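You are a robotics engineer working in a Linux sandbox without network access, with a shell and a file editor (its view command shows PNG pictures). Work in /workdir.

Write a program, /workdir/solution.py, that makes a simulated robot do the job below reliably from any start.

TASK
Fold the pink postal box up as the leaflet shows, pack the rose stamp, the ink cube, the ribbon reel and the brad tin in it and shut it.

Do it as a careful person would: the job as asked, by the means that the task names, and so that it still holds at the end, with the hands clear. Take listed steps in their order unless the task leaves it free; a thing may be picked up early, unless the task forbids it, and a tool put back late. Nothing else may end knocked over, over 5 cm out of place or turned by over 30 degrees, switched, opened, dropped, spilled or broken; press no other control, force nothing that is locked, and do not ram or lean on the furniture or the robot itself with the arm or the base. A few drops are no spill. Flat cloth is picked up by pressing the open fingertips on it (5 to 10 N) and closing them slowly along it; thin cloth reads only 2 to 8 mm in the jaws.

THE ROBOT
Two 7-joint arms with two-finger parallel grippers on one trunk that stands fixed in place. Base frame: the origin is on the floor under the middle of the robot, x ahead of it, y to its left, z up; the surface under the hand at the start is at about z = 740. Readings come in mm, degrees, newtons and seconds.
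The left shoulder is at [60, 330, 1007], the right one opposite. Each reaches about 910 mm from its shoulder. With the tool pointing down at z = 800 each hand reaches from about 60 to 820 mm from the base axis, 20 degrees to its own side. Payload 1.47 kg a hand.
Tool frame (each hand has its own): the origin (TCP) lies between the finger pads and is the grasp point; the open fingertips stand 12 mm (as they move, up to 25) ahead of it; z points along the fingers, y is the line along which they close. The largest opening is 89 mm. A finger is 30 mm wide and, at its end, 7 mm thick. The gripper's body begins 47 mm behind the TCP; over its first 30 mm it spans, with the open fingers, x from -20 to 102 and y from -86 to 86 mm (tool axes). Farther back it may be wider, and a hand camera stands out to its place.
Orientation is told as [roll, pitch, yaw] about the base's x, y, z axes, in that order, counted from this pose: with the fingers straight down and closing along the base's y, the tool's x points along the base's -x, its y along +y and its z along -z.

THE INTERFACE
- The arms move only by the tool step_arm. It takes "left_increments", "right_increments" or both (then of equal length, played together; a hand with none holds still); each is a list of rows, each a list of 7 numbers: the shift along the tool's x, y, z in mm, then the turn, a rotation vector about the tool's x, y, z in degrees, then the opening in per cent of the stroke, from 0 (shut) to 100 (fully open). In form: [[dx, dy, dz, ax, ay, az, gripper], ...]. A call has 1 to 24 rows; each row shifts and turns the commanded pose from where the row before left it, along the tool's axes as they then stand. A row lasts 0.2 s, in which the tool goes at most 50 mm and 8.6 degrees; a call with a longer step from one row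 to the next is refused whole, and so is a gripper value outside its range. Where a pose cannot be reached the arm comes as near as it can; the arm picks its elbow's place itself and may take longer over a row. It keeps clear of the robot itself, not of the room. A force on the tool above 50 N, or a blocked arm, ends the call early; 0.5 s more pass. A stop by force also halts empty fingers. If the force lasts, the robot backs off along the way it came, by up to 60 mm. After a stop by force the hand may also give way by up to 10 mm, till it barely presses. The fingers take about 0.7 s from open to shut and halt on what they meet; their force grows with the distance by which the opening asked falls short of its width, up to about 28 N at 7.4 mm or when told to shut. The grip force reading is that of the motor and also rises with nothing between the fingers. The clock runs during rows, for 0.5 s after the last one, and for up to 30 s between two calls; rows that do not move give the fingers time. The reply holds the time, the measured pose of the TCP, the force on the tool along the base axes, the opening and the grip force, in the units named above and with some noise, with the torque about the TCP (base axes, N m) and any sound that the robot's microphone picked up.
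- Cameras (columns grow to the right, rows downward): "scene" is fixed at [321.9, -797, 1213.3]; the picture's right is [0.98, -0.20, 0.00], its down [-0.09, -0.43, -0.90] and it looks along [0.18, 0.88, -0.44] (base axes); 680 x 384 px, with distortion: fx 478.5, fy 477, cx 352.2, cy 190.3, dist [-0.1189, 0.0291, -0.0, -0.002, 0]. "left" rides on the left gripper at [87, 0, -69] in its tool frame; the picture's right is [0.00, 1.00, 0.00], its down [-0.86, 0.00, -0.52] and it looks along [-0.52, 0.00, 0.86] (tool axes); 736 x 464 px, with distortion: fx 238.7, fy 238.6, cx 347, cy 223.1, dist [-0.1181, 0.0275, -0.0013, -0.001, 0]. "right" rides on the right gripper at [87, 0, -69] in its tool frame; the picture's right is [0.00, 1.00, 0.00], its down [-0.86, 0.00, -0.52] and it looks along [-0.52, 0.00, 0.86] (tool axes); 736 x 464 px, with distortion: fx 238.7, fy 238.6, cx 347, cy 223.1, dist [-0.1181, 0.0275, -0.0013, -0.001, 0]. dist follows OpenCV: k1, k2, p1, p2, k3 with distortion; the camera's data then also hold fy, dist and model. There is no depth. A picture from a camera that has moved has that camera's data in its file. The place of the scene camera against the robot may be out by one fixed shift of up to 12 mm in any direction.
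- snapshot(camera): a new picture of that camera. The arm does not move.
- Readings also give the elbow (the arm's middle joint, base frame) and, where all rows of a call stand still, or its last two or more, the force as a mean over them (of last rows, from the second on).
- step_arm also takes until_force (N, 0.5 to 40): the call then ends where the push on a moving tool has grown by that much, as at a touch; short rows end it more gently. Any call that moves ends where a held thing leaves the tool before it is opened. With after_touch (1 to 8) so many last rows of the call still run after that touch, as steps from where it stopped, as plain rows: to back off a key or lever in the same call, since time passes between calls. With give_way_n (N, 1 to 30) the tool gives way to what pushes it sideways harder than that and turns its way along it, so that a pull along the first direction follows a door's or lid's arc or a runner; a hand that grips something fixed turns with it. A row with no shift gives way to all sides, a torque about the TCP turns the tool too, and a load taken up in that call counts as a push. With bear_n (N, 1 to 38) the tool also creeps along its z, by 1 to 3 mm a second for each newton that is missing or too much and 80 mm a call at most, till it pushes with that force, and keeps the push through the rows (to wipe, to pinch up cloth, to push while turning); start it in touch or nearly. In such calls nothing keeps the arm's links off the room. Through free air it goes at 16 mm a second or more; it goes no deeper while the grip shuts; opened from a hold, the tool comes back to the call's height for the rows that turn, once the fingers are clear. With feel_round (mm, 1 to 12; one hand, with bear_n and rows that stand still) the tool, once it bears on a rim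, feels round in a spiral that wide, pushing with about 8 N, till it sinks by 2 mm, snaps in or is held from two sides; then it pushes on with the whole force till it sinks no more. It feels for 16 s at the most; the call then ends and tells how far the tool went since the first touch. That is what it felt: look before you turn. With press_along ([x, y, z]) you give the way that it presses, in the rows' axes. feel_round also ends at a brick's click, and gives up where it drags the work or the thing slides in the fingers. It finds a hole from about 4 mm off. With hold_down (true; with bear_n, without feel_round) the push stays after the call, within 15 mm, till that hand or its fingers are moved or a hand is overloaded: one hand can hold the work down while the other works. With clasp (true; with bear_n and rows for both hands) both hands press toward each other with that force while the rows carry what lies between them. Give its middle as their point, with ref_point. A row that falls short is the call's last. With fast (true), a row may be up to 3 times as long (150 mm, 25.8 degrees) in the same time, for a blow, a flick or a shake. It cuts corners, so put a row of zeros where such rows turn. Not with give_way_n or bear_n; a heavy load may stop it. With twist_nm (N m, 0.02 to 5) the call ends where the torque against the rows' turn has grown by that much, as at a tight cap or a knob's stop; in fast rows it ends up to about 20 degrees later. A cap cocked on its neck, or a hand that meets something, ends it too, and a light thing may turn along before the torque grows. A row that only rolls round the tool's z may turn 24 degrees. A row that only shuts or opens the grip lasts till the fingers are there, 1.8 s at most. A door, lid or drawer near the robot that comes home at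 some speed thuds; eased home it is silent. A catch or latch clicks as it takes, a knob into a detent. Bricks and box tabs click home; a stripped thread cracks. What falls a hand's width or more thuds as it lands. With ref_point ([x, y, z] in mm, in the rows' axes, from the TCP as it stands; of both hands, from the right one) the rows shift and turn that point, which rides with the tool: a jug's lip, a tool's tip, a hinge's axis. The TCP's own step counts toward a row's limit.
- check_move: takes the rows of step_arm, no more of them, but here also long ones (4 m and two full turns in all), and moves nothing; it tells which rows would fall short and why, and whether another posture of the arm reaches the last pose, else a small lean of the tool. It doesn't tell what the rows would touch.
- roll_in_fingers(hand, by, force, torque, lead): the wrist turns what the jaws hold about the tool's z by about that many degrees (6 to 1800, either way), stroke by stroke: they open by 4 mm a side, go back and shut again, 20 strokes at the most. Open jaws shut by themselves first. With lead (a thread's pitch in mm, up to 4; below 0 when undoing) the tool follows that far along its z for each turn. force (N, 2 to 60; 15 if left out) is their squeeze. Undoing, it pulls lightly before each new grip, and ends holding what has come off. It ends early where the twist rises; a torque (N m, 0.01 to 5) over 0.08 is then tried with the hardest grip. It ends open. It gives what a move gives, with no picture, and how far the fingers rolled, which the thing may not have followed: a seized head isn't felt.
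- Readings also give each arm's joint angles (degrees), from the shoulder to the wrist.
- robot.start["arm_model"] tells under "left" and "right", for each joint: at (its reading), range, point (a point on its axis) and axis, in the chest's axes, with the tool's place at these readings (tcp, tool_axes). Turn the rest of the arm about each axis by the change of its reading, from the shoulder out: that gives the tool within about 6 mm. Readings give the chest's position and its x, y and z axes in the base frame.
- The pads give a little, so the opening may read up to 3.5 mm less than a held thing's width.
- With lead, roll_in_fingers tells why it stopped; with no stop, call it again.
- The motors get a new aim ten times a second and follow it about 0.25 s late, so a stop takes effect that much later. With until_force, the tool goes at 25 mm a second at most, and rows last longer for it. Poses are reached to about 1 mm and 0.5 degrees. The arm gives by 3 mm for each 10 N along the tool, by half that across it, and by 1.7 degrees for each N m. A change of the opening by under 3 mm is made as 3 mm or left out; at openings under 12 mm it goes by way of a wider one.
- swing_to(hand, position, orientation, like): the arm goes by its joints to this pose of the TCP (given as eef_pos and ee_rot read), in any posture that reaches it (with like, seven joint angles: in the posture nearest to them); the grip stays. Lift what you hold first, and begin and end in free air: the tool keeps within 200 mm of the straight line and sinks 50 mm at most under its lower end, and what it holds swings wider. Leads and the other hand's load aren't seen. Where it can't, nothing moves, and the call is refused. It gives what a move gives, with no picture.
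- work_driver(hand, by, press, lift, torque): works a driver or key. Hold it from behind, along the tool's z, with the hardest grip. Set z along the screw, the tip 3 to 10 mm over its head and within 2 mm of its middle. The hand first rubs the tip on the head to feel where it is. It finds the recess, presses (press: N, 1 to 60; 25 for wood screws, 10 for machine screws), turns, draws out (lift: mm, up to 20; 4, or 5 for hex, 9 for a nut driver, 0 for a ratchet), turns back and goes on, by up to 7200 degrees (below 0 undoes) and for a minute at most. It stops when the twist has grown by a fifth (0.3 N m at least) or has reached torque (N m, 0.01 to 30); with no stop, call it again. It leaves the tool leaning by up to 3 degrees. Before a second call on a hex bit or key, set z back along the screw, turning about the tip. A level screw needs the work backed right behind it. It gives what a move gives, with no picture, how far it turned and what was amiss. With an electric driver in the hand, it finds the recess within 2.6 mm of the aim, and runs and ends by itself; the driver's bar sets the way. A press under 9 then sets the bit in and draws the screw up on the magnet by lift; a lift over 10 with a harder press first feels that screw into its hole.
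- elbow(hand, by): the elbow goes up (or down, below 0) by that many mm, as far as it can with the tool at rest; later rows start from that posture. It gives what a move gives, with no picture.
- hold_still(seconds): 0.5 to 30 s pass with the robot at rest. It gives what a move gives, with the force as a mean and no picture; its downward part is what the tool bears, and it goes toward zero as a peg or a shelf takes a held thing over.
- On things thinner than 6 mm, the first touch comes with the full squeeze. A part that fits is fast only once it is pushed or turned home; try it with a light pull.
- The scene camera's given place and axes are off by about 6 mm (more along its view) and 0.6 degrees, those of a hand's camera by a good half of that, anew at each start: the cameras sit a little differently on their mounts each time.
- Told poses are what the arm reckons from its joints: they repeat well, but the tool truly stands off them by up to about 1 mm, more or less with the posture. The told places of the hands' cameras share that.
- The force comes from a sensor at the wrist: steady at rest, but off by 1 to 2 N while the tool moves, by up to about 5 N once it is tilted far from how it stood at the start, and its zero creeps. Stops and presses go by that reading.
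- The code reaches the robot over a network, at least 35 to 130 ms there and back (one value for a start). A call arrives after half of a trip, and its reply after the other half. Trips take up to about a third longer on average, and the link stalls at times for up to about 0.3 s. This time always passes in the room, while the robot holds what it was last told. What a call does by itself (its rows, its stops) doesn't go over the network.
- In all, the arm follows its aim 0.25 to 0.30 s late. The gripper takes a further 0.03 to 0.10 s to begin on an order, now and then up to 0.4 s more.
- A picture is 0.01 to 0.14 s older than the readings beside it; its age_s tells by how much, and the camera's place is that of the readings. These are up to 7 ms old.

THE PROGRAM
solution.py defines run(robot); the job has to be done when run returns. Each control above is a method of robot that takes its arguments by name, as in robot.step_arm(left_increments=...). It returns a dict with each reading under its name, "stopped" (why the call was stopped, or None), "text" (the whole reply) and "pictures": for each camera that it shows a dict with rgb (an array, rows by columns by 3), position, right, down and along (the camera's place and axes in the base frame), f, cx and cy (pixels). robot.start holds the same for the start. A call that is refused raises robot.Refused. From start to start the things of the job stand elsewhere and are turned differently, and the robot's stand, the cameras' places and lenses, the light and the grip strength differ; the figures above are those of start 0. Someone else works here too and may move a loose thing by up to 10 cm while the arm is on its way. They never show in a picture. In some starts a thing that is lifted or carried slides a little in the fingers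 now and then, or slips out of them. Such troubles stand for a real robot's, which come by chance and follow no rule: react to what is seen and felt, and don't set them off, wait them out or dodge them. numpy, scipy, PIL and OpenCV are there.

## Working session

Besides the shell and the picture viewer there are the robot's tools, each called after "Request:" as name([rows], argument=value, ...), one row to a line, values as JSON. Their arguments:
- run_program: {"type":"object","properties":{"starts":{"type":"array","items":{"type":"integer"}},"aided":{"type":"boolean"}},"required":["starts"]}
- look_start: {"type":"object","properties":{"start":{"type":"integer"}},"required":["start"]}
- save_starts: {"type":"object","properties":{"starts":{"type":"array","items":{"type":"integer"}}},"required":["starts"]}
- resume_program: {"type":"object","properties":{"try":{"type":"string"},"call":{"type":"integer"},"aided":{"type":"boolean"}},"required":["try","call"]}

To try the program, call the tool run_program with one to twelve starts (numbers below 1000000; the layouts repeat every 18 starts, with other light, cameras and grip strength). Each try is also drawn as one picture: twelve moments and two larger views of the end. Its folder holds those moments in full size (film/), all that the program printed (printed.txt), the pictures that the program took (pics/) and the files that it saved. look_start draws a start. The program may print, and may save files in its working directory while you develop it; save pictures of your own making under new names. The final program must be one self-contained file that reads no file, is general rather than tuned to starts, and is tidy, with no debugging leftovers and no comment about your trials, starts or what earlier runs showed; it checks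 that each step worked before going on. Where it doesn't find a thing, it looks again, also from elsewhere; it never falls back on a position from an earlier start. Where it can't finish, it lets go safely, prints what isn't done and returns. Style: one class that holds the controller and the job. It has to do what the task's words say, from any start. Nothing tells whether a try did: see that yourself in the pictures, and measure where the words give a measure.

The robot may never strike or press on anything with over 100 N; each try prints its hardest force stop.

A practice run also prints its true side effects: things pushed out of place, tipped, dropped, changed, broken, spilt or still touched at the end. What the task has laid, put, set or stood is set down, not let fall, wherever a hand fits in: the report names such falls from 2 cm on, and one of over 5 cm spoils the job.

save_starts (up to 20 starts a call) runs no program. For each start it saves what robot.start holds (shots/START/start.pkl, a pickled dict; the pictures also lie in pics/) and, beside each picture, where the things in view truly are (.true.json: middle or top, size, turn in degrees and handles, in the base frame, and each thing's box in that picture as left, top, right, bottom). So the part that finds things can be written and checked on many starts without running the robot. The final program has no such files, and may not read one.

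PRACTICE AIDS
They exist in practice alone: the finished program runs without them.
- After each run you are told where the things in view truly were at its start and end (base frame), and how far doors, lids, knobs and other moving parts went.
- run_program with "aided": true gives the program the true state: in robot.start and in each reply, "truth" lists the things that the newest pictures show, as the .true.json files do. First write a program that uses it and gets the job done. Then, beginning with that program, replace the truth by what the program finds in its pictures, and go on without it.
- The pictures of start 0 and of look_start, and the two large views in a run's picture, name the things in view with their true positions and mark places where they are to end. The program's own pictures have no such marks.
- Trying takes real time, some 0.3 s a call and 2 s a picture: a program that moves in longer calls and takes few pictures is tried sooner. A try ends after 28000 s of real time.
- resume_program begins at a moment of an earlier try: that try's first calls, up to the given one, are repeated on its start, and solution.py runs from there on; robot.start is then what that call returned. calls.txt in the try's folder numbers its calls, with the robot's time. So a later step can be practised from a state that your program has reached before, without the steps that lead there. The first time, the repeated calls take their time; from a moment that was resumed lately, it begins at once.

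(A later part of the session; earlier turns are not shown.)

View /workdir/pics/scenes0.png

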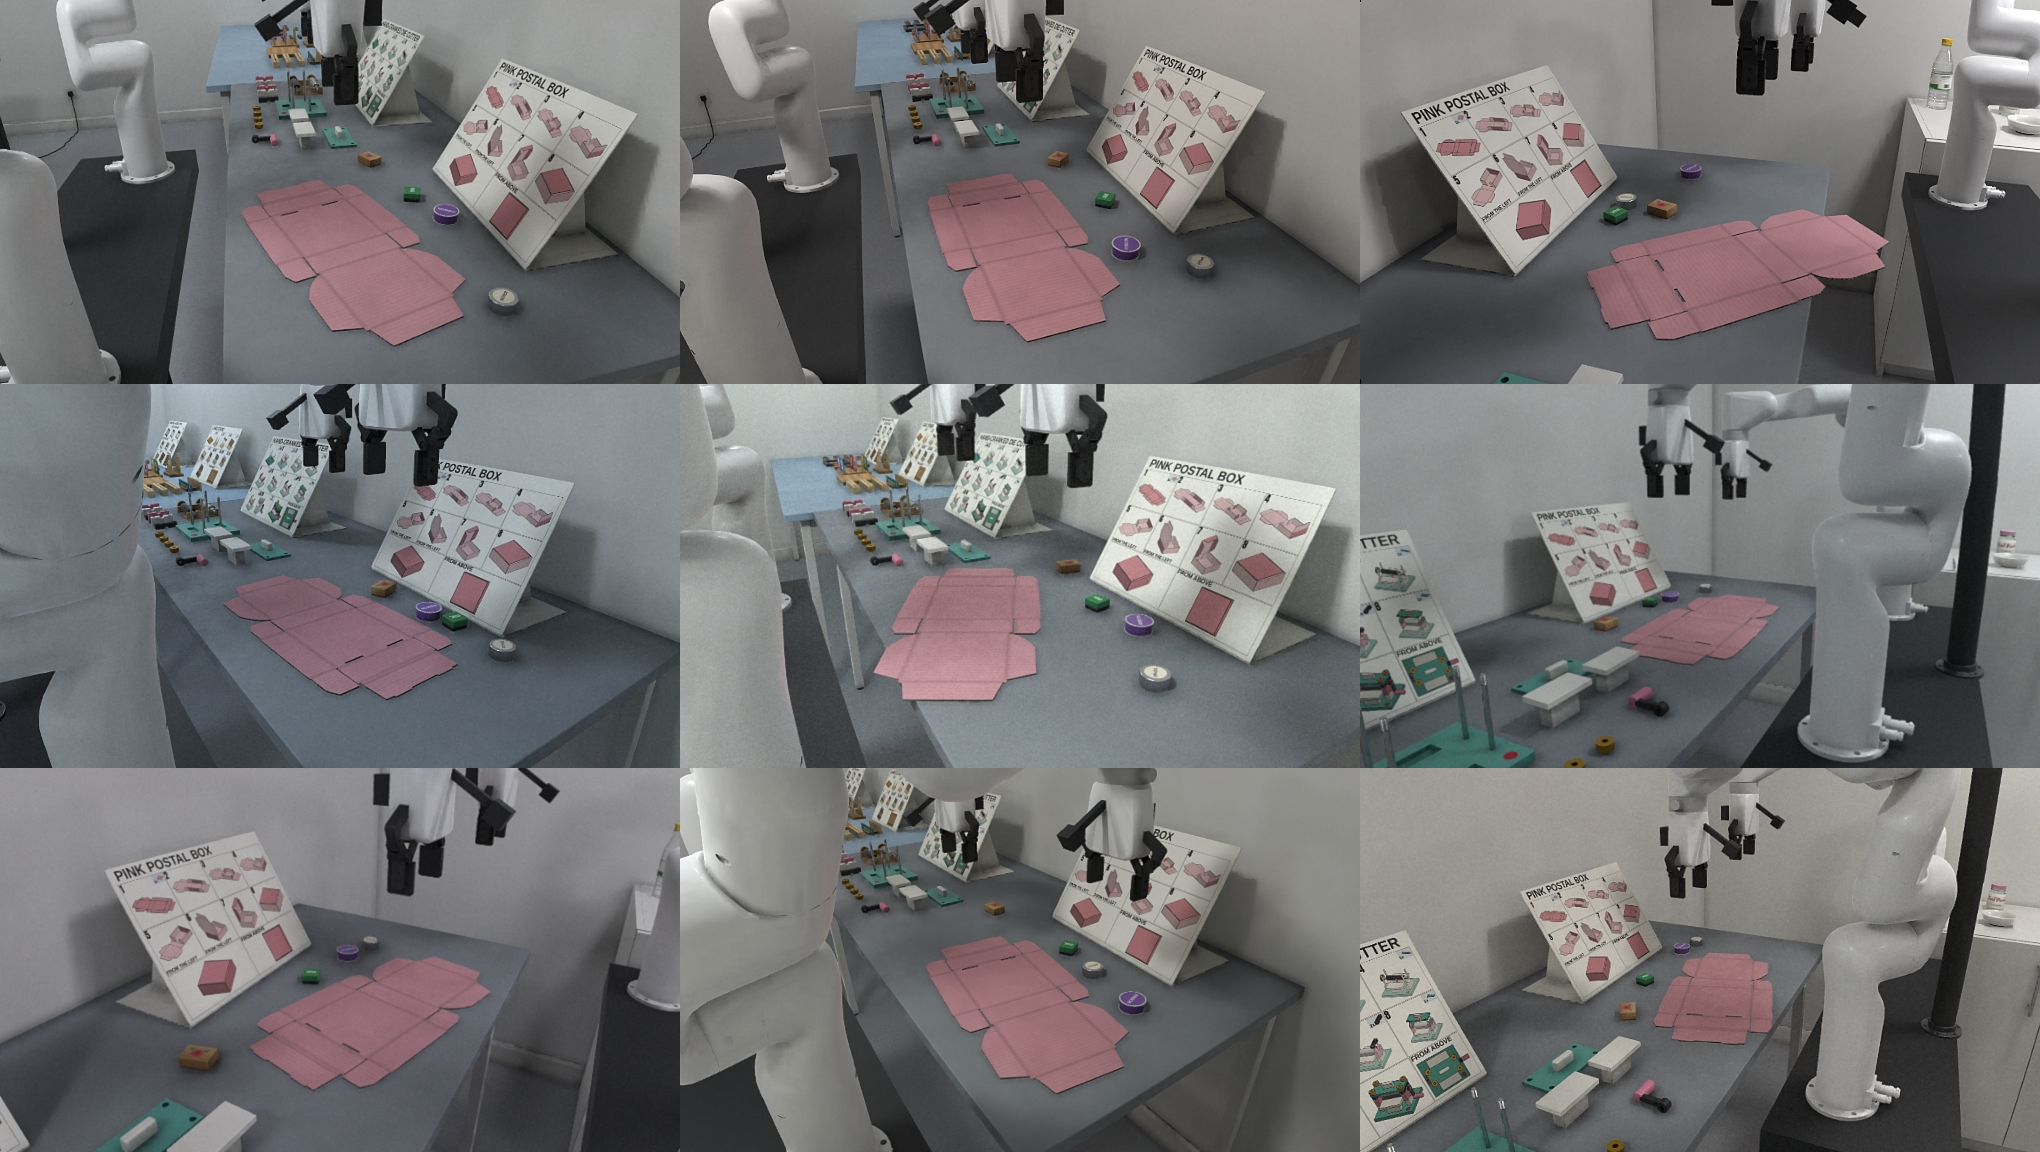

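View /workdir/pics/scenes1.png

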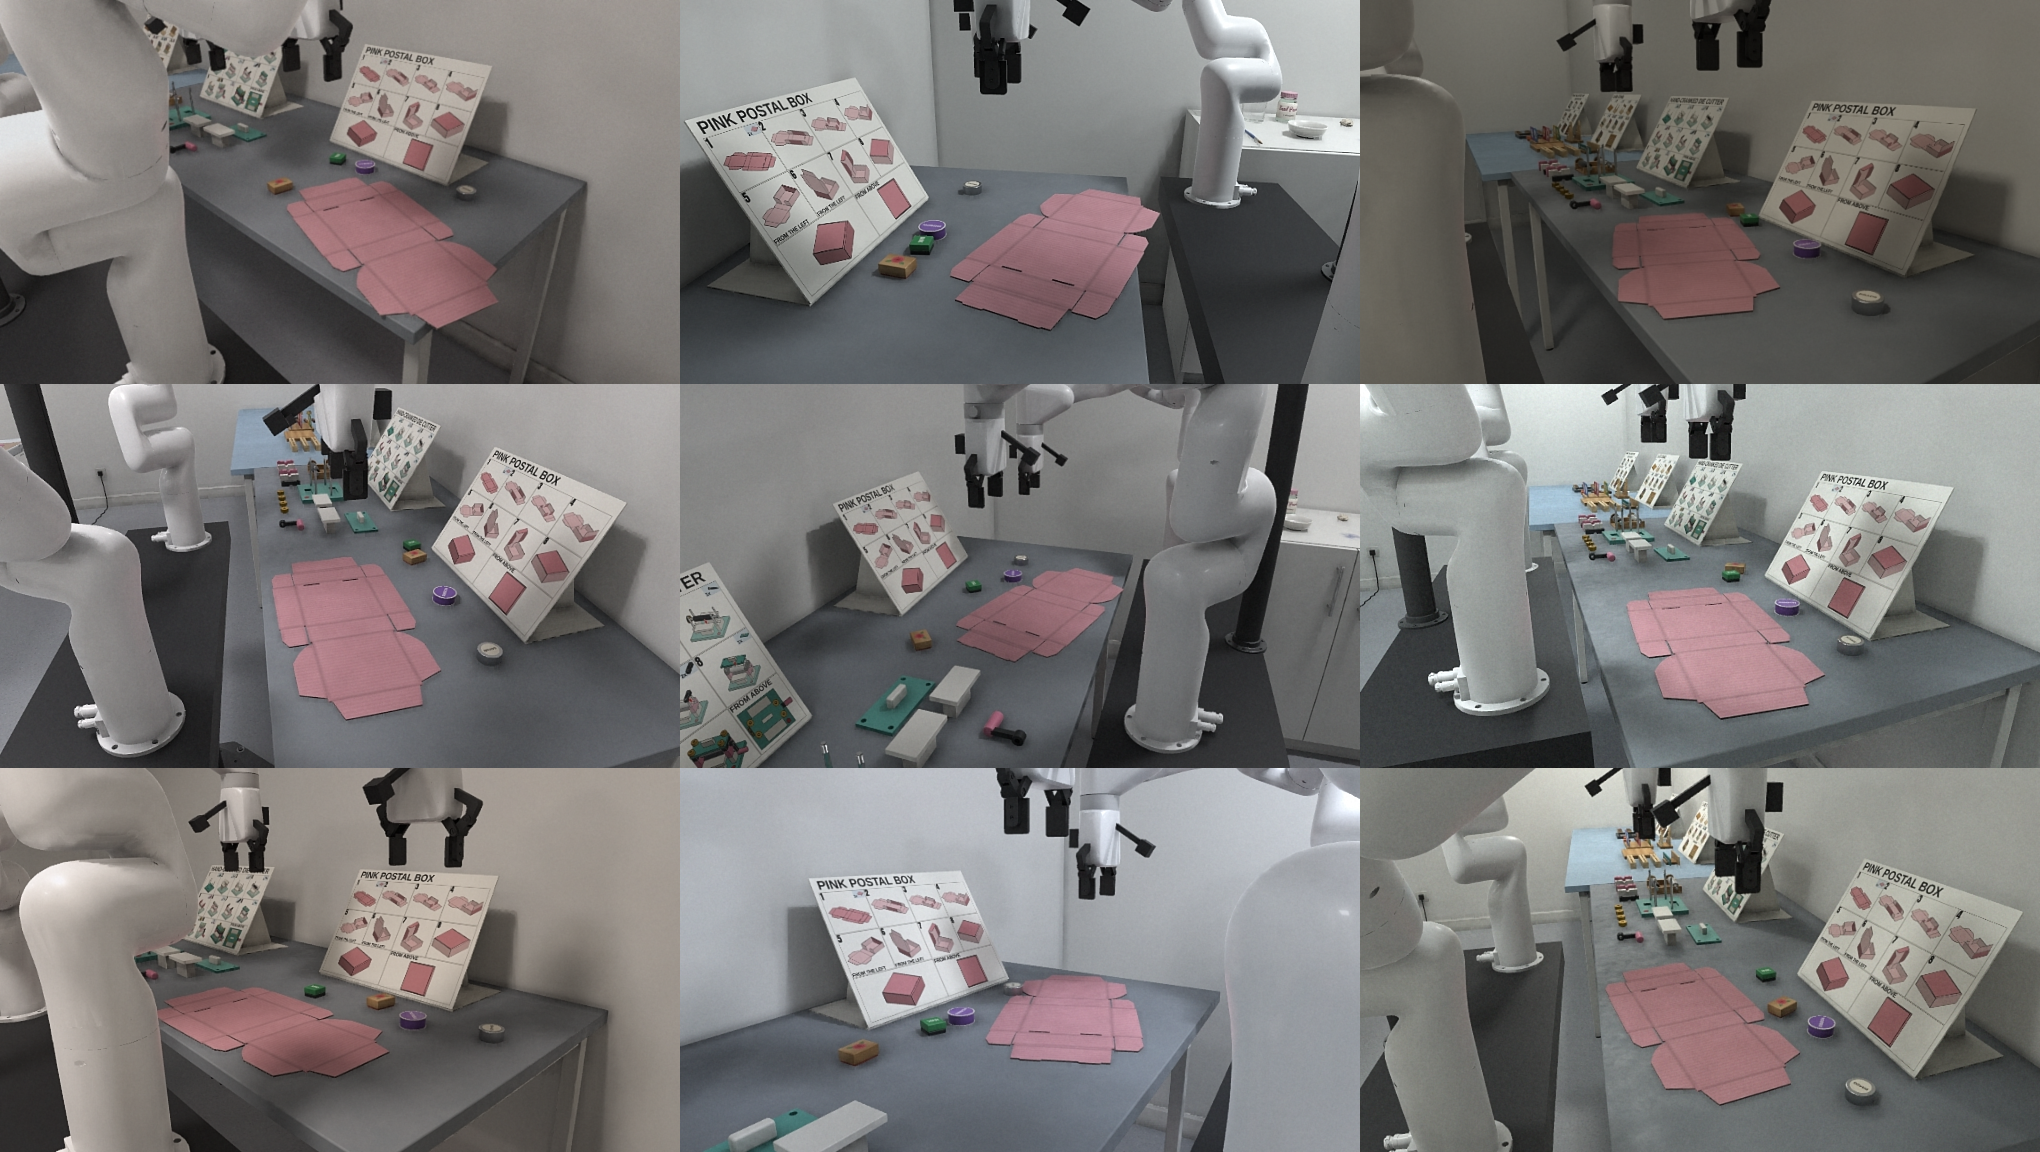

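```bash
mkdir -p /workdir/dev; cd /workdir; cat > dev/base.py <<'EOF'
import numpy as np, cv2
from scipy.spatial.transform import Rotation as Rot
R0 = np.diag([-1.0, 1.0, -1.0])
def rot_of(rpy):
    return Rot.from_euler('xyz', rpy, degrees=True).as_matrix() @ R0
def rpy_of(R):
    return Rot.from_matrix(R @ R0.T).as_euler('xyz', degrees=True)
class Base:
    def __init__(s, robot):
        s.r = robot; s.last = robot.start
        s.grip = {'left': 100, 'right': 100}
    def pose(s, h):
        return np.array(s.last[h + '_eef_pos'], float), rot_of(s.last[h + '_ee_rot'])
    def rows(s, h, p, R, g=None, step=45):
        p0, Ra = s.pose(h)
        if g is not None: s.grip[h] = g
        rv = Rot.from_matrix(Ra.T @ R).as_rotvec()
        n = int(max(1, np.ceil(np.linalg.norm(p - p0) / step), np.ceil(np.degrees(np.linalg.norm(rv)) / 8)))
        out = []
        for i in range(n):
            Ri = Ra @ Rot.from_rotvec(rv * i / n).as_matrix()
            out.append([*(Ri.T @ (p - p0) / n), *np.degrees(rv / n), s.grip[h]])
        return [[float(v) for v in r] for r in out]
    def go(s, h, p, R, g=None, step=45, **kw):
        rows = s.rows(h, np.array(p, float), R, g, step)
        for i in range(0, len(rows), 24):
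            s.last = s.r.step_arm(**{h + '_increments': rows[i:i + 24]}, **kw)
            if s.last['stopped']: break
        return s.last
EOF
cat dev/base.py > solution.py; cat >> solution.py <<'EOF'
def run(robot):
    b = Base(robot)
    print([a for a in dir(robot) if not a.startswith('_')])
    r = b.go('left', [400, 350, 1100], rot_of([0,0,0]))
    print(r['text']); print(r.keys()); print(r['pictures'].keys())
    for p, rp in [([620,-60,1000],[0,-20,0]), ([660,-60,990],[0,-25,0]), ([660,-130,990],[0,-25,0]), ([660,10,990],[0,-25,0]), ([660,-130,930],[0,-25,0]), ([660,10,930],[0,-25,0])]:
        r = b.go('right', p, rot_of(rp), g=100)
        print(r['text'])
        r = robot.snapshot(camera='right')
        print(r['text'])
    for p in [[440,0,930],[480,-170,930],[400,130,850],[440,0,850],[480,-120,850],[500,-250,850]]:
        r = b.go('right', p, rot_of([0,25,16]), g=100)
        r = robot.snapshot(camera='right')
EOF
```

```text
(no output)
```

Request:
run_program(starts=[0], aided=true)

```text
start 0: the program ran to its end; ended at 24 s after 25 calls; force stops 0; side effects: none; picture: runs/002_start0/film.png
truly, at the start (base frame, mm): pink postal box middle [439.0, -4.0, 741.0], turned -164.0 degrees; rose stamp middle [595.0, 272.0, 750.0], turned 115.0 degrees; pink postal box inside top [440.0, -6.0, 743.0], turned -164.0 degrees; ink cube middle [636.0, 68.0, 750.0], turned -111.0 degrees; ribbon reel middle [673.0, -29.0, 750.0], turned 141.0 degrees; brad tin middle [655.0, -295.0, 750.0], turned -135.0 degrees; pink postal box back wall middle [469.0, -107.0, 741.0], turned to -0.0 degrees (shut 90.0, open 0.0); pink postal box right back ear middle [366.0, -137.0, 741.0], turned to 0.0 degrees (shut 90.0, open 0.0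); pink postal box lid middle [498.0, -205.0, 741.0], turned to 0.0 degrees (shut 90.0, open 0.0); pink postal box right lid wing middle [406.0, -235.0, 741.0], turned to 0.0 degrees (shut 90.0, open 0.0); pink postal box inner wall middle [393.0, 154.0, 741.0], turned to -0.0 degrees (shut 90.0, open 0.0); pink postal box left back ear middle [572.0, -77.0, 741.0], turned to 0.0 degrees (shut 90.0, open 0.0); pink postal box right side middle [336.0, -34.0, 741.0], turned to -0.0 degrees (shut 90.0, open 0.0); pink postal box wall top middle [401.0, 126.0, 741.0], turned to -0.0 degrees (shut 90.0, open 0.0); pink postal box left front ear middle [511.0, 129.0, 741.0], turned to -0.0 degrees (shut 90.0, open 0.0); pink postal box left lid wing middle [592.0, -181.0, 741.0], turned to 0.0 degrees (shut 90.0, open 0.0)
truly, at the end (base frame, mm): pink postal box middle [439.0, -4.0, 741.0], turned -164.0 degrees; rose stamp middle [595.0, 272.0, 750.0], turned 115.0 degrees; pink postal box inside top [440.0, -6.0, 743.0], turned -164.0 degrees; ink cube middle [636.0, 68.0, 750.0], turned -111.0 degrees; ribbon reel middle [673.0, -29.0, 750.0], turned 141.0 degrees; brad tin middle [655.0, -295.0, 750.0], turned -135.0 degrees; pink postal box lid middle [498.0, -205.0, 741.0], turned to 0.0 degrees (shut 90.0, open 0.0); pink postal box lid flap middle [525.0, -299.0, 741.0], turned to 0.0 degrees (shut 90.0, open 0.0); pink postal box right lid wing middle [406.0, -235.0, 741.0], turned to 0.0 degrees (shut 90.0, open 0.0); pink postal box left lid wing middle [592.0, -181.0, 741.0], turned to 0.0 degrees (shut 90.0, open 0.0); pink postal box back wall middle [469.0, -107.0, 741.0], turned to -0.0 degrees (shut 90.0, open 0.0); pink postal box right back ear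 middle [366.0, -137.0, 741.0], turned to 0.0 degrees (shut 90.0, open 0.0); pink postal box left back ear middle [572.0, -77.0, 741.0], turned to 0.0 degrees (shut 90.0, open 0.0); pink postal box right side middle [336.0, -34.0, 741.0], turned to -0.0 degrees (shut 90.0, open 0.0); pink postal box left side middle [542.0, 26.0, 741.0], turned to -0.0 degrees (shut 90.0, open 0.0); feed table middle [454.0, 430.0, 765.0], turned -90.0 degrees
truly, parts that move: pink postal box back wall turns from 90 (shut) to 0 (open) degrees: -0 at the start, -0 to -0 on the way, -0 at the end; pink postal box right back ear turns from 90 (shut) to 0 (open) degrees: 0 at the start, 0 to 0 on the way, 0 at the end; pink postal box lid turns from 90 (shut) to 0 (open) degrees: 0 at the start, 0 to 0 on the way, 0 at the end; pink postal box right lid wing turns from 90 (shut) to 0 (open) degrees: 0 at the start, 0 to 0 on the way, 0 at the end; pink postal box inner wall turns from 90 (shut) to 0 (open) degrees: -0 at the start, -0 to -0 on the way, -0 at the end; pink postal box left back ear turns from 90 (shut) to 0 (open) degrees: 0 at the start, 0 to 0 on the way, 0 at the end; pink postal box right side turns from 90 (shut) to 0 (open) degrees: -0 at the start, -0 to -0 on the way, -0 at the end; pink postal box wall top turns from 90 (shut) to 0 (open) degrees: -0 at the start, -0 to -0 on the way, -0 at the end
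t angles: [66.0, 22.1, -51.4, 103.2, 13.9, 38.9, -168.7]
right_elbow: [154.9, -218.2, 1265.8]
right joints allow a turn about the tool's z of: [360.0, -10.0]
chest position: [-0.1, -0.1, 1006.9]
chest axes: [[1.0, 0.0, 0.0], [0.0, 1.0, 0.0], [0.0, 0.0, 1.0]]
taken
t: 8.1
left_eef_pos: [400.9, 349.4, 1100.2]
left_ee_rot: [0.0, 0.0, 0.0]
left_wrist_force: [0.1, 0.0, 0.3]
left_moment: [0.0, 0.02, 0.0]
left_grip_width: 88.7
left_finger_force: 0.1
left_joint angles: [55.6, -38.2, -39.8, 118.6, -23.3, 92.3, -158.6]
left_elbow: [3.0, 472.0, 1262.2]
right_eef_pos: [661.1, 7.7, 990.7]
right_ee_rot: [0.0, -25.3, 0.1]
right_wrist_force: [0.1, 0.2, -0.1]
right_moment: [-0.03, 0.01, -0.01]
right_grip_width: 88.7
right_finger_force: 0.1
right_joint angles: [66.9, 35.3, -46.0, 84.0, 15.7, 47.9, -156.8]
right_elbow: [172.9, -162.0, 1225.1]
right joints allow a turn about the tool's z of: [350.0, -30.0]
chest position: [-0.1, -0.1, 1006.9]
chest axes: [[1.0, 0.0, 0.0], [0.0, 1.0, 0.0], [0.0, 0.0, 1.0]]
taken
t: 10.3
left_eef_pos: [400.9, 349.5, 1100.2]
left_ee_rot: [0.0, 0.0, 0.1]
left_wrist_force: [0.1, 0.0, 0.2]
left_moment: [0.0, 0.01, 0.0]
left_grip_width: 88.7
left_finger_force: 0.0
left_joint angles: [55.6, -38.2, -39.8, 118.6, -23.3, 92.3, -158.6]
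left_elbow: [3.0, 472.0, 1262.2]
right_eef_pos: [658.7, -127.4, 928.7]
right_ee_rot: [0.0, -24.8, 0.0]
right_wrist_force: [0.2, -0.2, 0.1]
right_moment: [0.02, 0.03, 0.01]
right_grip_width: 88.7
right_finger_force: 0.1
right_joint angles: [57.0, 23.9, -40.0, 107.8, 11.4, 30.5, -166.0]
right_elbow: [173.0, -218.1, 1258.8]
right joints allow a turn about the tool's z of: [360.0, -20.0]
chest position: [-0.1, -0.1, 1006.9]
chest axes: [[1.0, 0.0, 0.0], [0.0, 1.0, 0.0], [0.0, 0.0, 1.0]]
taken
t: 12.6
left_eef_pos: [400.9, 349.4, 1100.2]
left_ee_rot: [0.0, 0.0, 0.0]
left_wrist_force: [-0.2, 0.2, 0.3]
left_moment: [-0.03, -0.04, 0.0]
left_grip_width: 88.7
left_finger_force: 0.0
left_joint angles: [55.6, -38.2, -39.8, 118.6, -23.3, 92.3, -158.6]
left_elbow: [3.0, 472.0, 1262.2]
right_eef_pos: [660.6, 8.1, 930.7]
right_ee_rot: [-0.1, -25.2, -0.2]
right_wrist_force: [-0.1, 0.1, 0.2]
right_moment: [-0.02, 0.0, -0.01]
right_grip_width: 88.7
right_finger_force: 0.1
right_joint angles: [61.8, 36.0, -37.3, 89.4, 10.8, 39.4, -152.8]
right_elbow: [184.9, -163.9, 1220.0]
right joints allow a turn about the tool's z of: [350.0, -40.0]
chest position: [-0.1, -0.1, 1006.9]
chest axes: [[1.0, 0.0, 0.0], [0.0, 1.0, 0.0], [0.0, 0.0, 1.0]]
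taken
```

```bash
cd /workdir; ls -R runs/002_start0 | head -80; head -50 runs/002_start0/printed.txt; cat runs/002_start0/calls.txt
```

```text
runs/002_start0:
calls.txt
film
film.png
pics
printed.txt
solution.py

runs/002_start0/film:
00_0s.png
01_0s.png
02_6s.png
03_6s.png
04_13s.png
05_13s.png
06_19s.png
07_19s.png
08_24s.png
09_24s.png
10_24s.png
11_24s.png

runs/002_start0/pics:
000_left.json
000_left.png
000_right.json
000_right.png
000_scene.json
000_scene.png
003_right.json
003_right.png
005_right.json
005_right.png
008_right.json
008_right.png
010_right.json
010_right.png
012_right.json
012_right.png
015_right.json
015_right.png
017_right.json
017_right.png
019_right.json
019_right.png
022_right.json
022_right.png
024_right.json
024_right.png
026_right.json
026_right.png
029_right.json
029_right.png
['Refused', 'start']
t: 2.2
left_eef_pos: [401.1, 349.1, 1100.1]
left_ee_rot: [0.0, 0.0, 0.0]
left_wrist_force: [-0.2, 0.0, 0.0]
left_moment: [0.01, -0.02, 0.0]
left_grip_width: 88.7
left_finger_force: 0.0
left_joint angles: [55.6, -38.1, -39.8, 118.6, -23.3, 92.3, -158.5]
left_elbow: [4.1, 472.0, 1261.9]
right_eef_pos: [439.5, -144.9, 1046.1]
right_ee_rot: [0.0, 0.0, 0.0]
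right_wrist_force: [0.3, 0.3, -0.2]
right_moment: [-0.04, 0.05, 0.0]
right_grip_width: 88.7
right_finger_force: 0.1
right_joint angles: [83.3, -18.3, -49.8, 115.3, -14.2, 77.2, -141.8]
right_elbow: [93.0, -394.2, 1295.9]
left joints allow a turn about the tool's z of: [70.0, -360.0]
chest position: [-0.1, -0.1, 1006.9]
chest axes: [[1.0, 0.0, 0.0], [0.0, 1.0, 0.0], [0.0, 0.0, 1.0]]
dict_keys(['stopped', 'text', 't', 'left_eef_pos', 'left_ee_rot', 'left_wrist_force', 'left_moment', 'left_grip_width', 'left_finger_force', 'left_joint angles', 'left_elbow', 'right_eef_pos', 'right_ee_rot', 'right_wrist_force', 'right_moment', 'right_grip_width', 'right_finger_force', 'right_joint angles', 'right_elbow', "left joints allow a turn about the tool's z of", 'chest position', 'chest axes', 'truth', 'pictures'])
dict_keys([])
t: 3.8
left_eef_pos: [401.0, 349.2, 1100.2]
left_ee_rot: [0.0, 0.0, 0.0]
left_wrist_force: [-0.2, 0.0, 0.0]
left_moment: [0.01, -0.02, 0.0]
left_grip_width: 88.7
left_finger_force: 0.2
left_joint angles: [55.6, -38.2, -39.8, 118.7, -23.3, 92.3, -158.5]
left_elbow: [3.0, 472.0, 1262.2]
right_eef_pos: [620.3, -60.7, 1000.2]
right_ee_rot: [-0.2, -19.8, 0.0]
right_wrist_force: [0.0, -0.4, 0.1]
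right_moment: [0.04, -0.01, 0.01]
right_grip_width: 88.7
right_finger_force: 0.1
right_joint angles: [73.8, 24.1, -53.8, 97.3, 13.8, 50.2, -161.5]
right_elbow: [142.1, -200.2, 1262.0]
right joints allow a turn about the tool's z of: [360.0, -20.0]
chest position: [-0.1, -0.2, 1006.9]
chest axes: [[1.0, 0.0, 0.0001], [0.0, 1.0, 0.0001], [-0.0001, -0.0001, 1.0]]
taken
t: 4.7
left_eef_pos: [400.8, 349.3, 1100.2]
left_ee_rot: [0.0, 0.0, 0.0]
left_wrist_force: [-0.2, 0.0, 0.0]
left_moment: [0.0, -0.02, 0.0]
left_grip_width: 88.7
1 2.2 s step_arm
2 3.8 s step_arm
3 3.9 s snapshot
4 4.7 s step_arm
5 4.8 s snapshot
6 5.8 s step_arm
7 5.8 s snapshot
8 8.1 s step_arm
9 8.1 s snapshot
10 10.3 s step_arm
11 10.4 s snapshot
12 12.6 s step_arm
13 12.7 s snapshot
14 14.7 s step_arm
15 14.8 s snapshot
16 16.3 s step_arm
17 16.4 s snapshot
18 18.6 s step_arm
19 18.7 s snapshot
20 20.4 s step_arm
21 20.5 s snapshot
22 22.5 s step_arm
23 22.6 s snapshot
24 23.9 s step_arm
25 24.0 s snapshot
```

View /workdir/runs/002_start0/film.png

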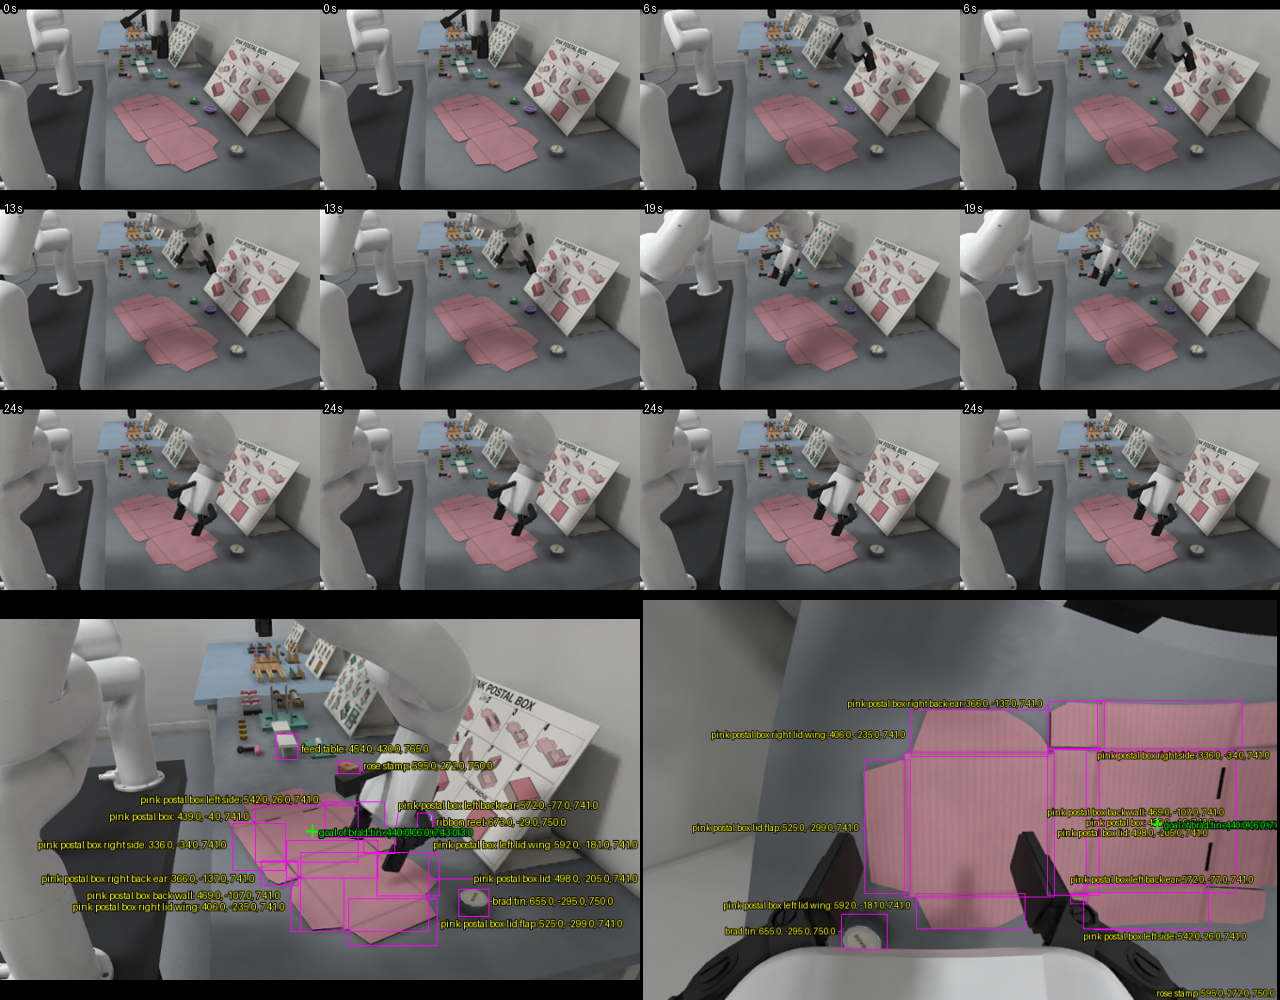

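```bash
cd /workdir; python3 -c "
import cv2,numpy as np
ims=[cv2.imread(f'runs/002_start0/pics/{n}_right.png')[::-1,::-1] for n in ['003','005','008','010','012','015']]
cv2.imwrite('pics/leaf.png',np.vstack([np.hstack(ims[2*r:2*r+2]) for r in range(3)]))
"
```

```text
(no output)
```

View /workdir/pics/leaf.png

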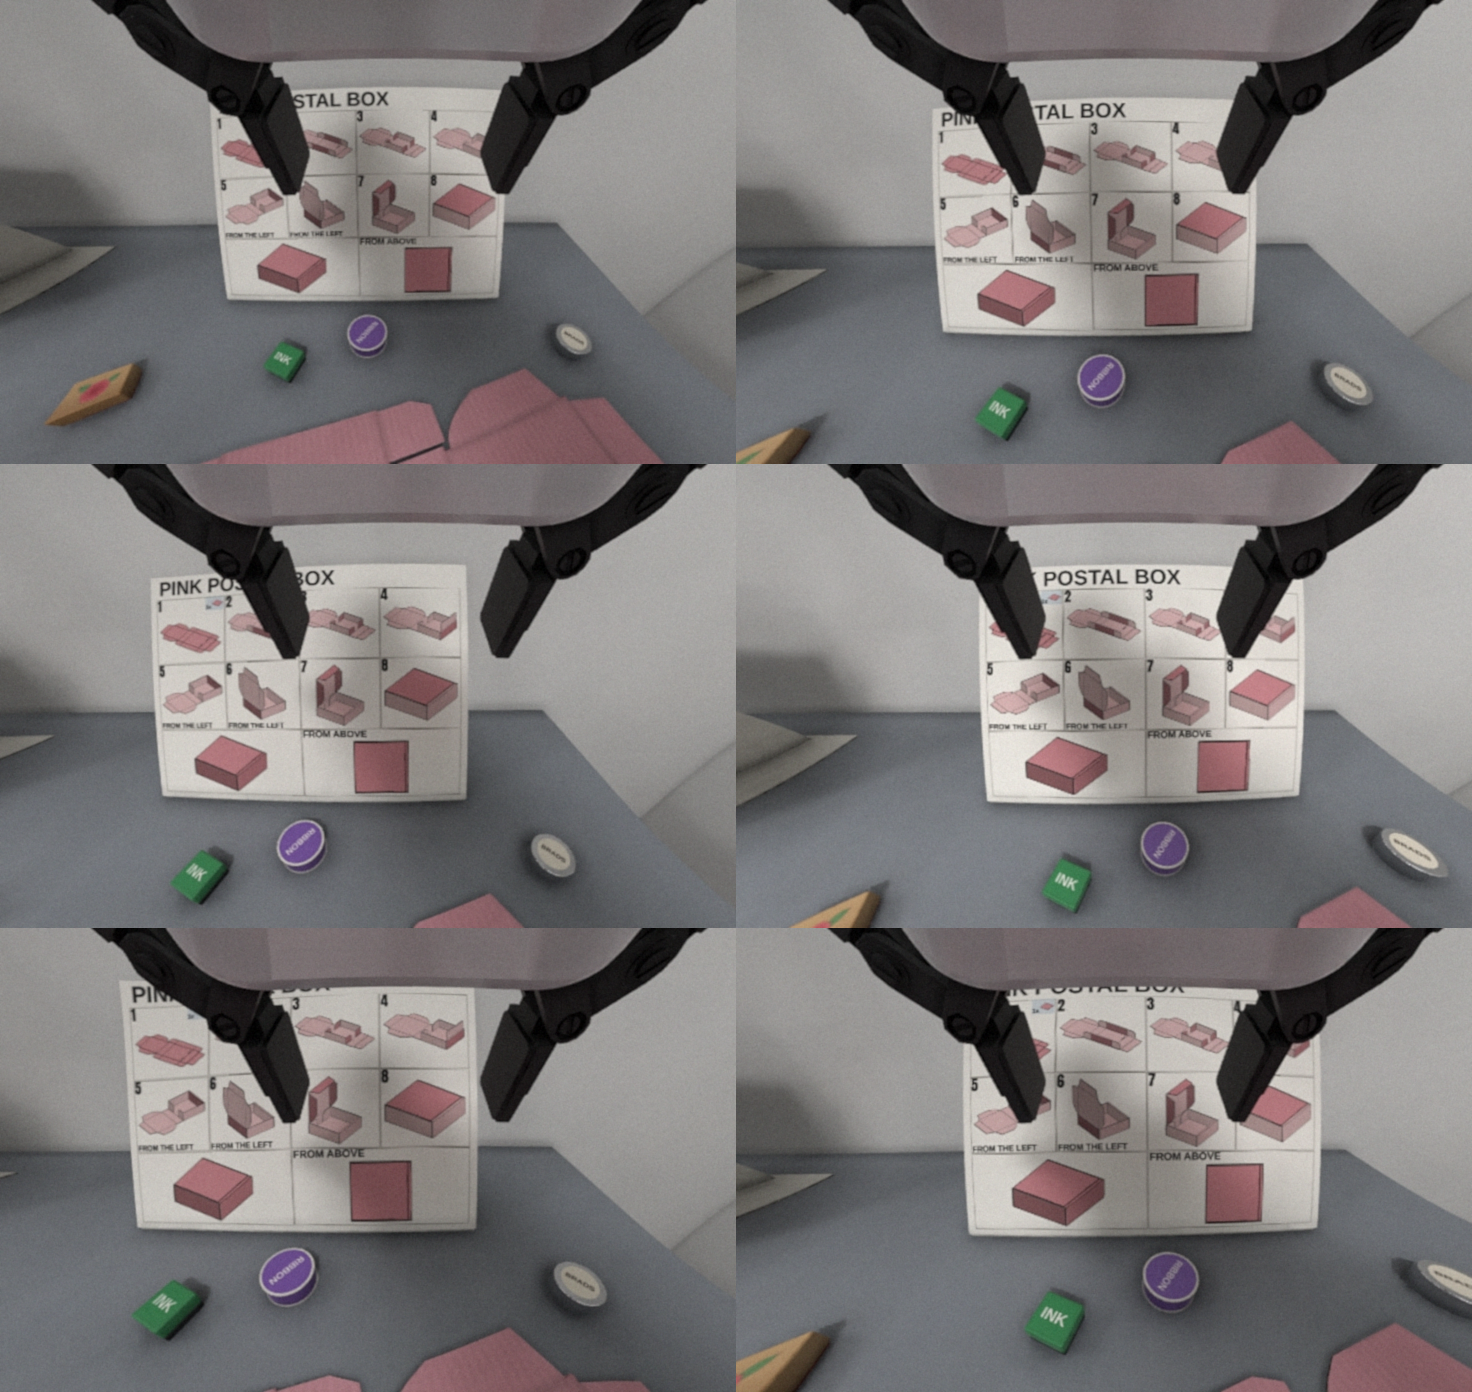

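```bash
cd /workdir; cat > dev/cam.py <<'EOF'
import numpy as np, cv2, json
def load(prefix):
    c = json.load(open(prefix + '.json')); c = {k: (np.array(v) if isinstance(v, list) else v) for k, v in c.items()}
    c['rgb'] = cv2.imread(prefix + '.png')[:, :, ::-1].copy(); return c
def K(c): return np.array([[c['f'], 0, c['cx']], [0, c.get('fy', c['f']), c['cy']], [0, 0, 1.0]])
def A(c): return np.array([c['right'], c['down'], c['along']], float)
def ray(c, uv):
    n = cv2.undistortPointsIter(np.array(uv, float).reshape(-1, 1, 2), K(c), np.array(c['dist'], float), None, None, (3, 50, 1e-8)).reshape(-1, 2)
    d = np.c_[n, np.ones(len(n))] @ A(c)
    return d / np.linalg.norm(d, axis=1)[:, None]
def proj(c, P):
    q = (np.asarray(P, float) - c['position']) @ A(c).T
    x, y = q[..., 0] / q[..., 2], q[..., 1] / q[..., 2]
    k1, k2, p1, p2, k3 = c['dist']; r2 = x * x + y * y
    f = 1 + k1 * r2 + k2 * r2 ** 2 + k3 * r2 ** 3
    u = c['f'] * (x * f + 2 * p1 * x * y + p2 * (r2 + 2 * x * x)) + c['cx']
    v = c['fy'] * (y * f + p1 * (r2 + 2 * y * y) + 2 * p2 * x * y) + c['cy']
    bad = q[..., 2] < 1
    return np.stack([np.where(bad, -1e4, u), np.where(bad, -1e4, v)], -1)
def tri(cs, uvs):
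    M = np.zeros((3, 3)); b = np.zeros(3)
    for c, uv in zip(cs, uvs):
        d = ray(c, uv)[0]; Q = np.eye(3) - np.outer(d, d); M += Q; b += Q @ c['position']
    return np.linalg.solve(M, b)
def ortho(c, o, ex, ey, w, h, res):
    u, v = np.meshgrid(np.arange(int(w / res)) * res, np.arange(int(h / res)) * res)
    P = np.array(o) + u[..., None] * np.array(ex) + v[..., None] * np.array(ey)
    m = proj(c, P).astype(np.float32)
    return cv2.remap(c['rgb'], m[..., 0], m[..., 1], cv2.INTER_CUBIC)
EOF
python3 -c "
import sys; sys.path.insert(0,'dev')
from cam import *
a=load('runs/002_start0/pics/008_right'); b=load('runs/002_start0/pics/010_right')
f=lambda u,v:(735-u,463-v)
print('BL',tri([a,b],[f(162,797-464),f(987-736,800-464)]))
print('BR',tri([a,b],[f(466,799-464),f(1300-736,796-464)]))
print('TR',tri([a,b],[f(467,566-464),f(1304-736,569-464)]))
"
```

```text
BL [731.22876637 192.21951506 739.64758423]
BR [ 733.21751336 -229.57830375  746.72409671]
TR [ 889.59123523 -229.29657607 1003.97456594]
```

```bash
cd /workdir; cat dev/base.py > solution.py; cat >> solution.py <<'EOF'
def run(robot):
    b = Base(robot)
    o=np.array([732,0,742.]); up=np.array([0.52,0,0.854]); n=np.array([-0.854,0,0.52])
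    for h,ys,park in [('right',[-169,-69],[400,-350,1050]),('left',[132,32],[400,350,1050])]:
        b.go(h,[640,ys[0],1050],rot_of([0,-58,0]))
        for y in ys:
            for s in [235,145]+([55] if abs(y)<100 else []):
                p=o+up*(s+55)+n*45+np.array([0,y,0])
                r=b.go(h,p,rot_of([0,-58,0]),step=25)
                print(p,r[h+'_eef_pos'],r['stopped'])
                robot.snapshot(camera=h)
        b.go(h,park,rot_of([0,0,0]))
EOF
```

```text
(no output)
```

Request:
run_program(starts=[0])

```text
start 0: the program ran to its end; ended at 30 s after 24 calls; force stops 0; side effects: none; picture: runs/003_start0/film.png
truly, at the start (base frame, mm): pink postal box middle [439.0, -4.0, 741.0], turned -164.0 degrees; rose stamp middle [595.0, 272.0, 750.0], turned 115.0 degrees; pink postal box inside top [440.0, -6.0, 743.0], turned -164.0 degrees; ink cube middle [636.0, 68.0, 750.0], turned -111.0 degrees; ribbon reel middle [673.0, -29.0, 750.0], turned 141.0 degrees; brad tin middle [655.0, -295.0, 750.0], turned -135.0 degrees; pink postal box back wall middle [469.0, -107.0, 741.0], turned to -0.0 degrees (shut 90.0, open 0.0); pink postal box right back ear middle [366.0, -137.0, 741.0], turned to 0.0 degrees (shut 90.0, open 0.0); pink postal box lid middle [498.0, -205.0, 741.0], turned to 0.0 degrees (shut 90.0, open 0.0); pink postal box right lid wing middle [406.0, -235.0, 741.0], turned to 0.0 degrees (shut 90.0, open 0.0); pink postal box inner wall middle [393.0, 154.0, 741.0], turned to -0.0 degrees (shut 90.0, open 0.0); pink postal box left back ear middle [572.0, -77.0, 741.0], turned to 0.0 degrees (shut 90.0, open 0.0); pink postal box right side middle [336.0, -34.0, 741.0], turned to -0.0 degrees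 (shut 90.0, open 0.0); pink postal box wall top middle [401.0, 126.0, 741.0], turned to -0.0 degrees (shut 90.0, open 0.0); pink postal box left front ear middle [511.0, 129.0, 741.0], turned to -0.0 degrees (shut 90.0, open 0.0); pink postal box left lid wing middle [592.0, -181.0, 741.0], turned to 0.0 degrees (shut 90.0, open 0.0)
truly, at the end (base frame, mm): pink postal box middle [439.0, -4.0, 741.0], turned -164.0 degrees; rose stamp middle [595.0, 272.0, 750.0], turned 115.0 degrees; pink postal box inside top [440.0, -6.0, 743.0], turned -164.0 degrees; ink cube middle [636.0, 68.0, 750.0], turned -111.0 degrees; ribbon reel middle [673.0, -29.0, 750.0], turned 141.0 degrees; brad tin middle [655.0, -295.0, 750.0], turned -135.0 degrees; feed table middle [454.0, 430.0, 765.0], turned -90.0 degrees; crank middle [349.0, 465.0, 750.0], turned 0.0 degrees; pink postal box right lid wing middle [406.0, -235.0, 741.0], turned to 0.0 degrees (shut 90.0, open 0.0); pink postal box lid flap middle [525.0, -299.0, 741.0], turned to 0.0 degrees (shut 90.0, open 0.0); feed table middle [454.0, 560.0, 765.0], turned -90.0 degrees; pink postal box lid middle [498.0, -205.0, 741.0], turned to 0.0 degrees (shut 90.0, open 0.0); bridge plate middle [554.0, 460.0, 755.0], turned -90.0 degrees; pink postal box inner wall middle [393.0, 154.0, 741.0], turned to -0.0 degrees (shut 90.0, open 0.0); pink postal box right back ear middle [366.0, -137.0, 741.0], turned to 0.0 degrees (shut 90.0, open 0.0); pink postal box wall top middle [401.0, 126.0, 741.0], turned to -0.0 degrees (shut 90.0, open 0.0)
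truly, parts that move: pink postal box back wall turns from 90 (shut) to 0 (open) degrees: -0 at the start, -0 to -0 on the way, -0 at the end; pink postal box right back ear turns from 90 (shut) to 0 (open) degrees: 0 at the start, 0 to 0 on the way, 0 at the end; pink postal box lid turns from 90 (shut) to 0 (open) degrees: 0 at the start, 0 to 0 on the way, 0 at the end; pink postal box right lid wing turns from 90 (shut) to 0 (open) degrees: 0 at the start, 0 to 0 on the way, 0 at the end; pink postal box inner wall turns from 90 (shut) to 0 (open) degrees: -0 at the start, -0 to -0 on the way, -0 at the end; pink postal box left back ear turns from 90 (shut) to 0 (open) degrees: 0 at the start, 0 to 0 on the way, 0 at the end; pink postal box right side turns from 90 (shut) to 0 (open) degrees: -0 at the start, -0 to -0 on the way, -0 at the end; pink postal box wall top turns from 90 (shut) to 0 (open) degrees: -0 at the start, -0 to -0 on the way, -0 at the end
[ 844.37 -169.   1013.06] [844.5, -168.8, 1015.2] None
[ 797.57 -169.    936.2 ] [797.3, -169.6, 935.2] None
[ 844.37  -69.   1013.06] [844.7, -69.2, 1013.0] None
[797.57 -69.   936.2 ] [798.3, -69.6, 936.3] None
[750.77 -69.   859.34] [750.4, -68.8, 860.1] None
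[ 844.37  132.   1013.06] [844.5, 132.7, 1014.0] None
[797.57 132.   936.2 ] [796.9, 131.0, 935.5] None
[ 844.37   32.   1013.06] [844.4, 31.9, 1013.3] None
[797.57  32.   936.2 ] [797.4, 32.4, 936.2] None
[750.77  32.   859.34] [750.8, 33.0, 859.4] None
```

```bash
cd /workdir; ls runs/003_start0/pics | grep png | tr '\n' ' '; python3 -c "
import sys,glob; sys.path.insert(0,'dev')
from cam import *
fs=sorted(glob.glob('runs/003_start0/pics/*.png'))[3:]
o=np.array([732,0,742.]); up=np.array([0.52,0,0.854])
cells=[(-169,235),(-169,145),(-69,235),(-69,145),(-69,55),(132,235),(132,145),(32,235),(32,145),(32,55)]
im={}
for f,(y,s) in zip(fs,cells):
    c=load(f[:-4])
    im[(y,s)]=ortho(c,o+up*(s+45)+[0,y+55,0],[0,-1,0],-up,110,90,0.2)
rows=[np.hstack([im[(y,s)] for y in ys]) for s,ys in [(235,[132,32,-69]),(None,None)][:1]]
order=[(132,235),(32,235),(-69,235),(-169,235),(132,145),(32,145),(-69,145),(-169,145),(32,55)]
g=np.vstack([np.hstack([im[k] for k in order[3*r:3*r+3]]) for r in range(3)])
cv2.imwrite('pics/leaf2.png',g[:,:,::-1])
"
```

```text
000_left.png 000_right.png 000_scene.png 003_right.png 006_right.png 008_right.png 010_right.png 012_right.png 017_left.png 020_left.png 022_left.png 024_left.png 027_left.png 
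```

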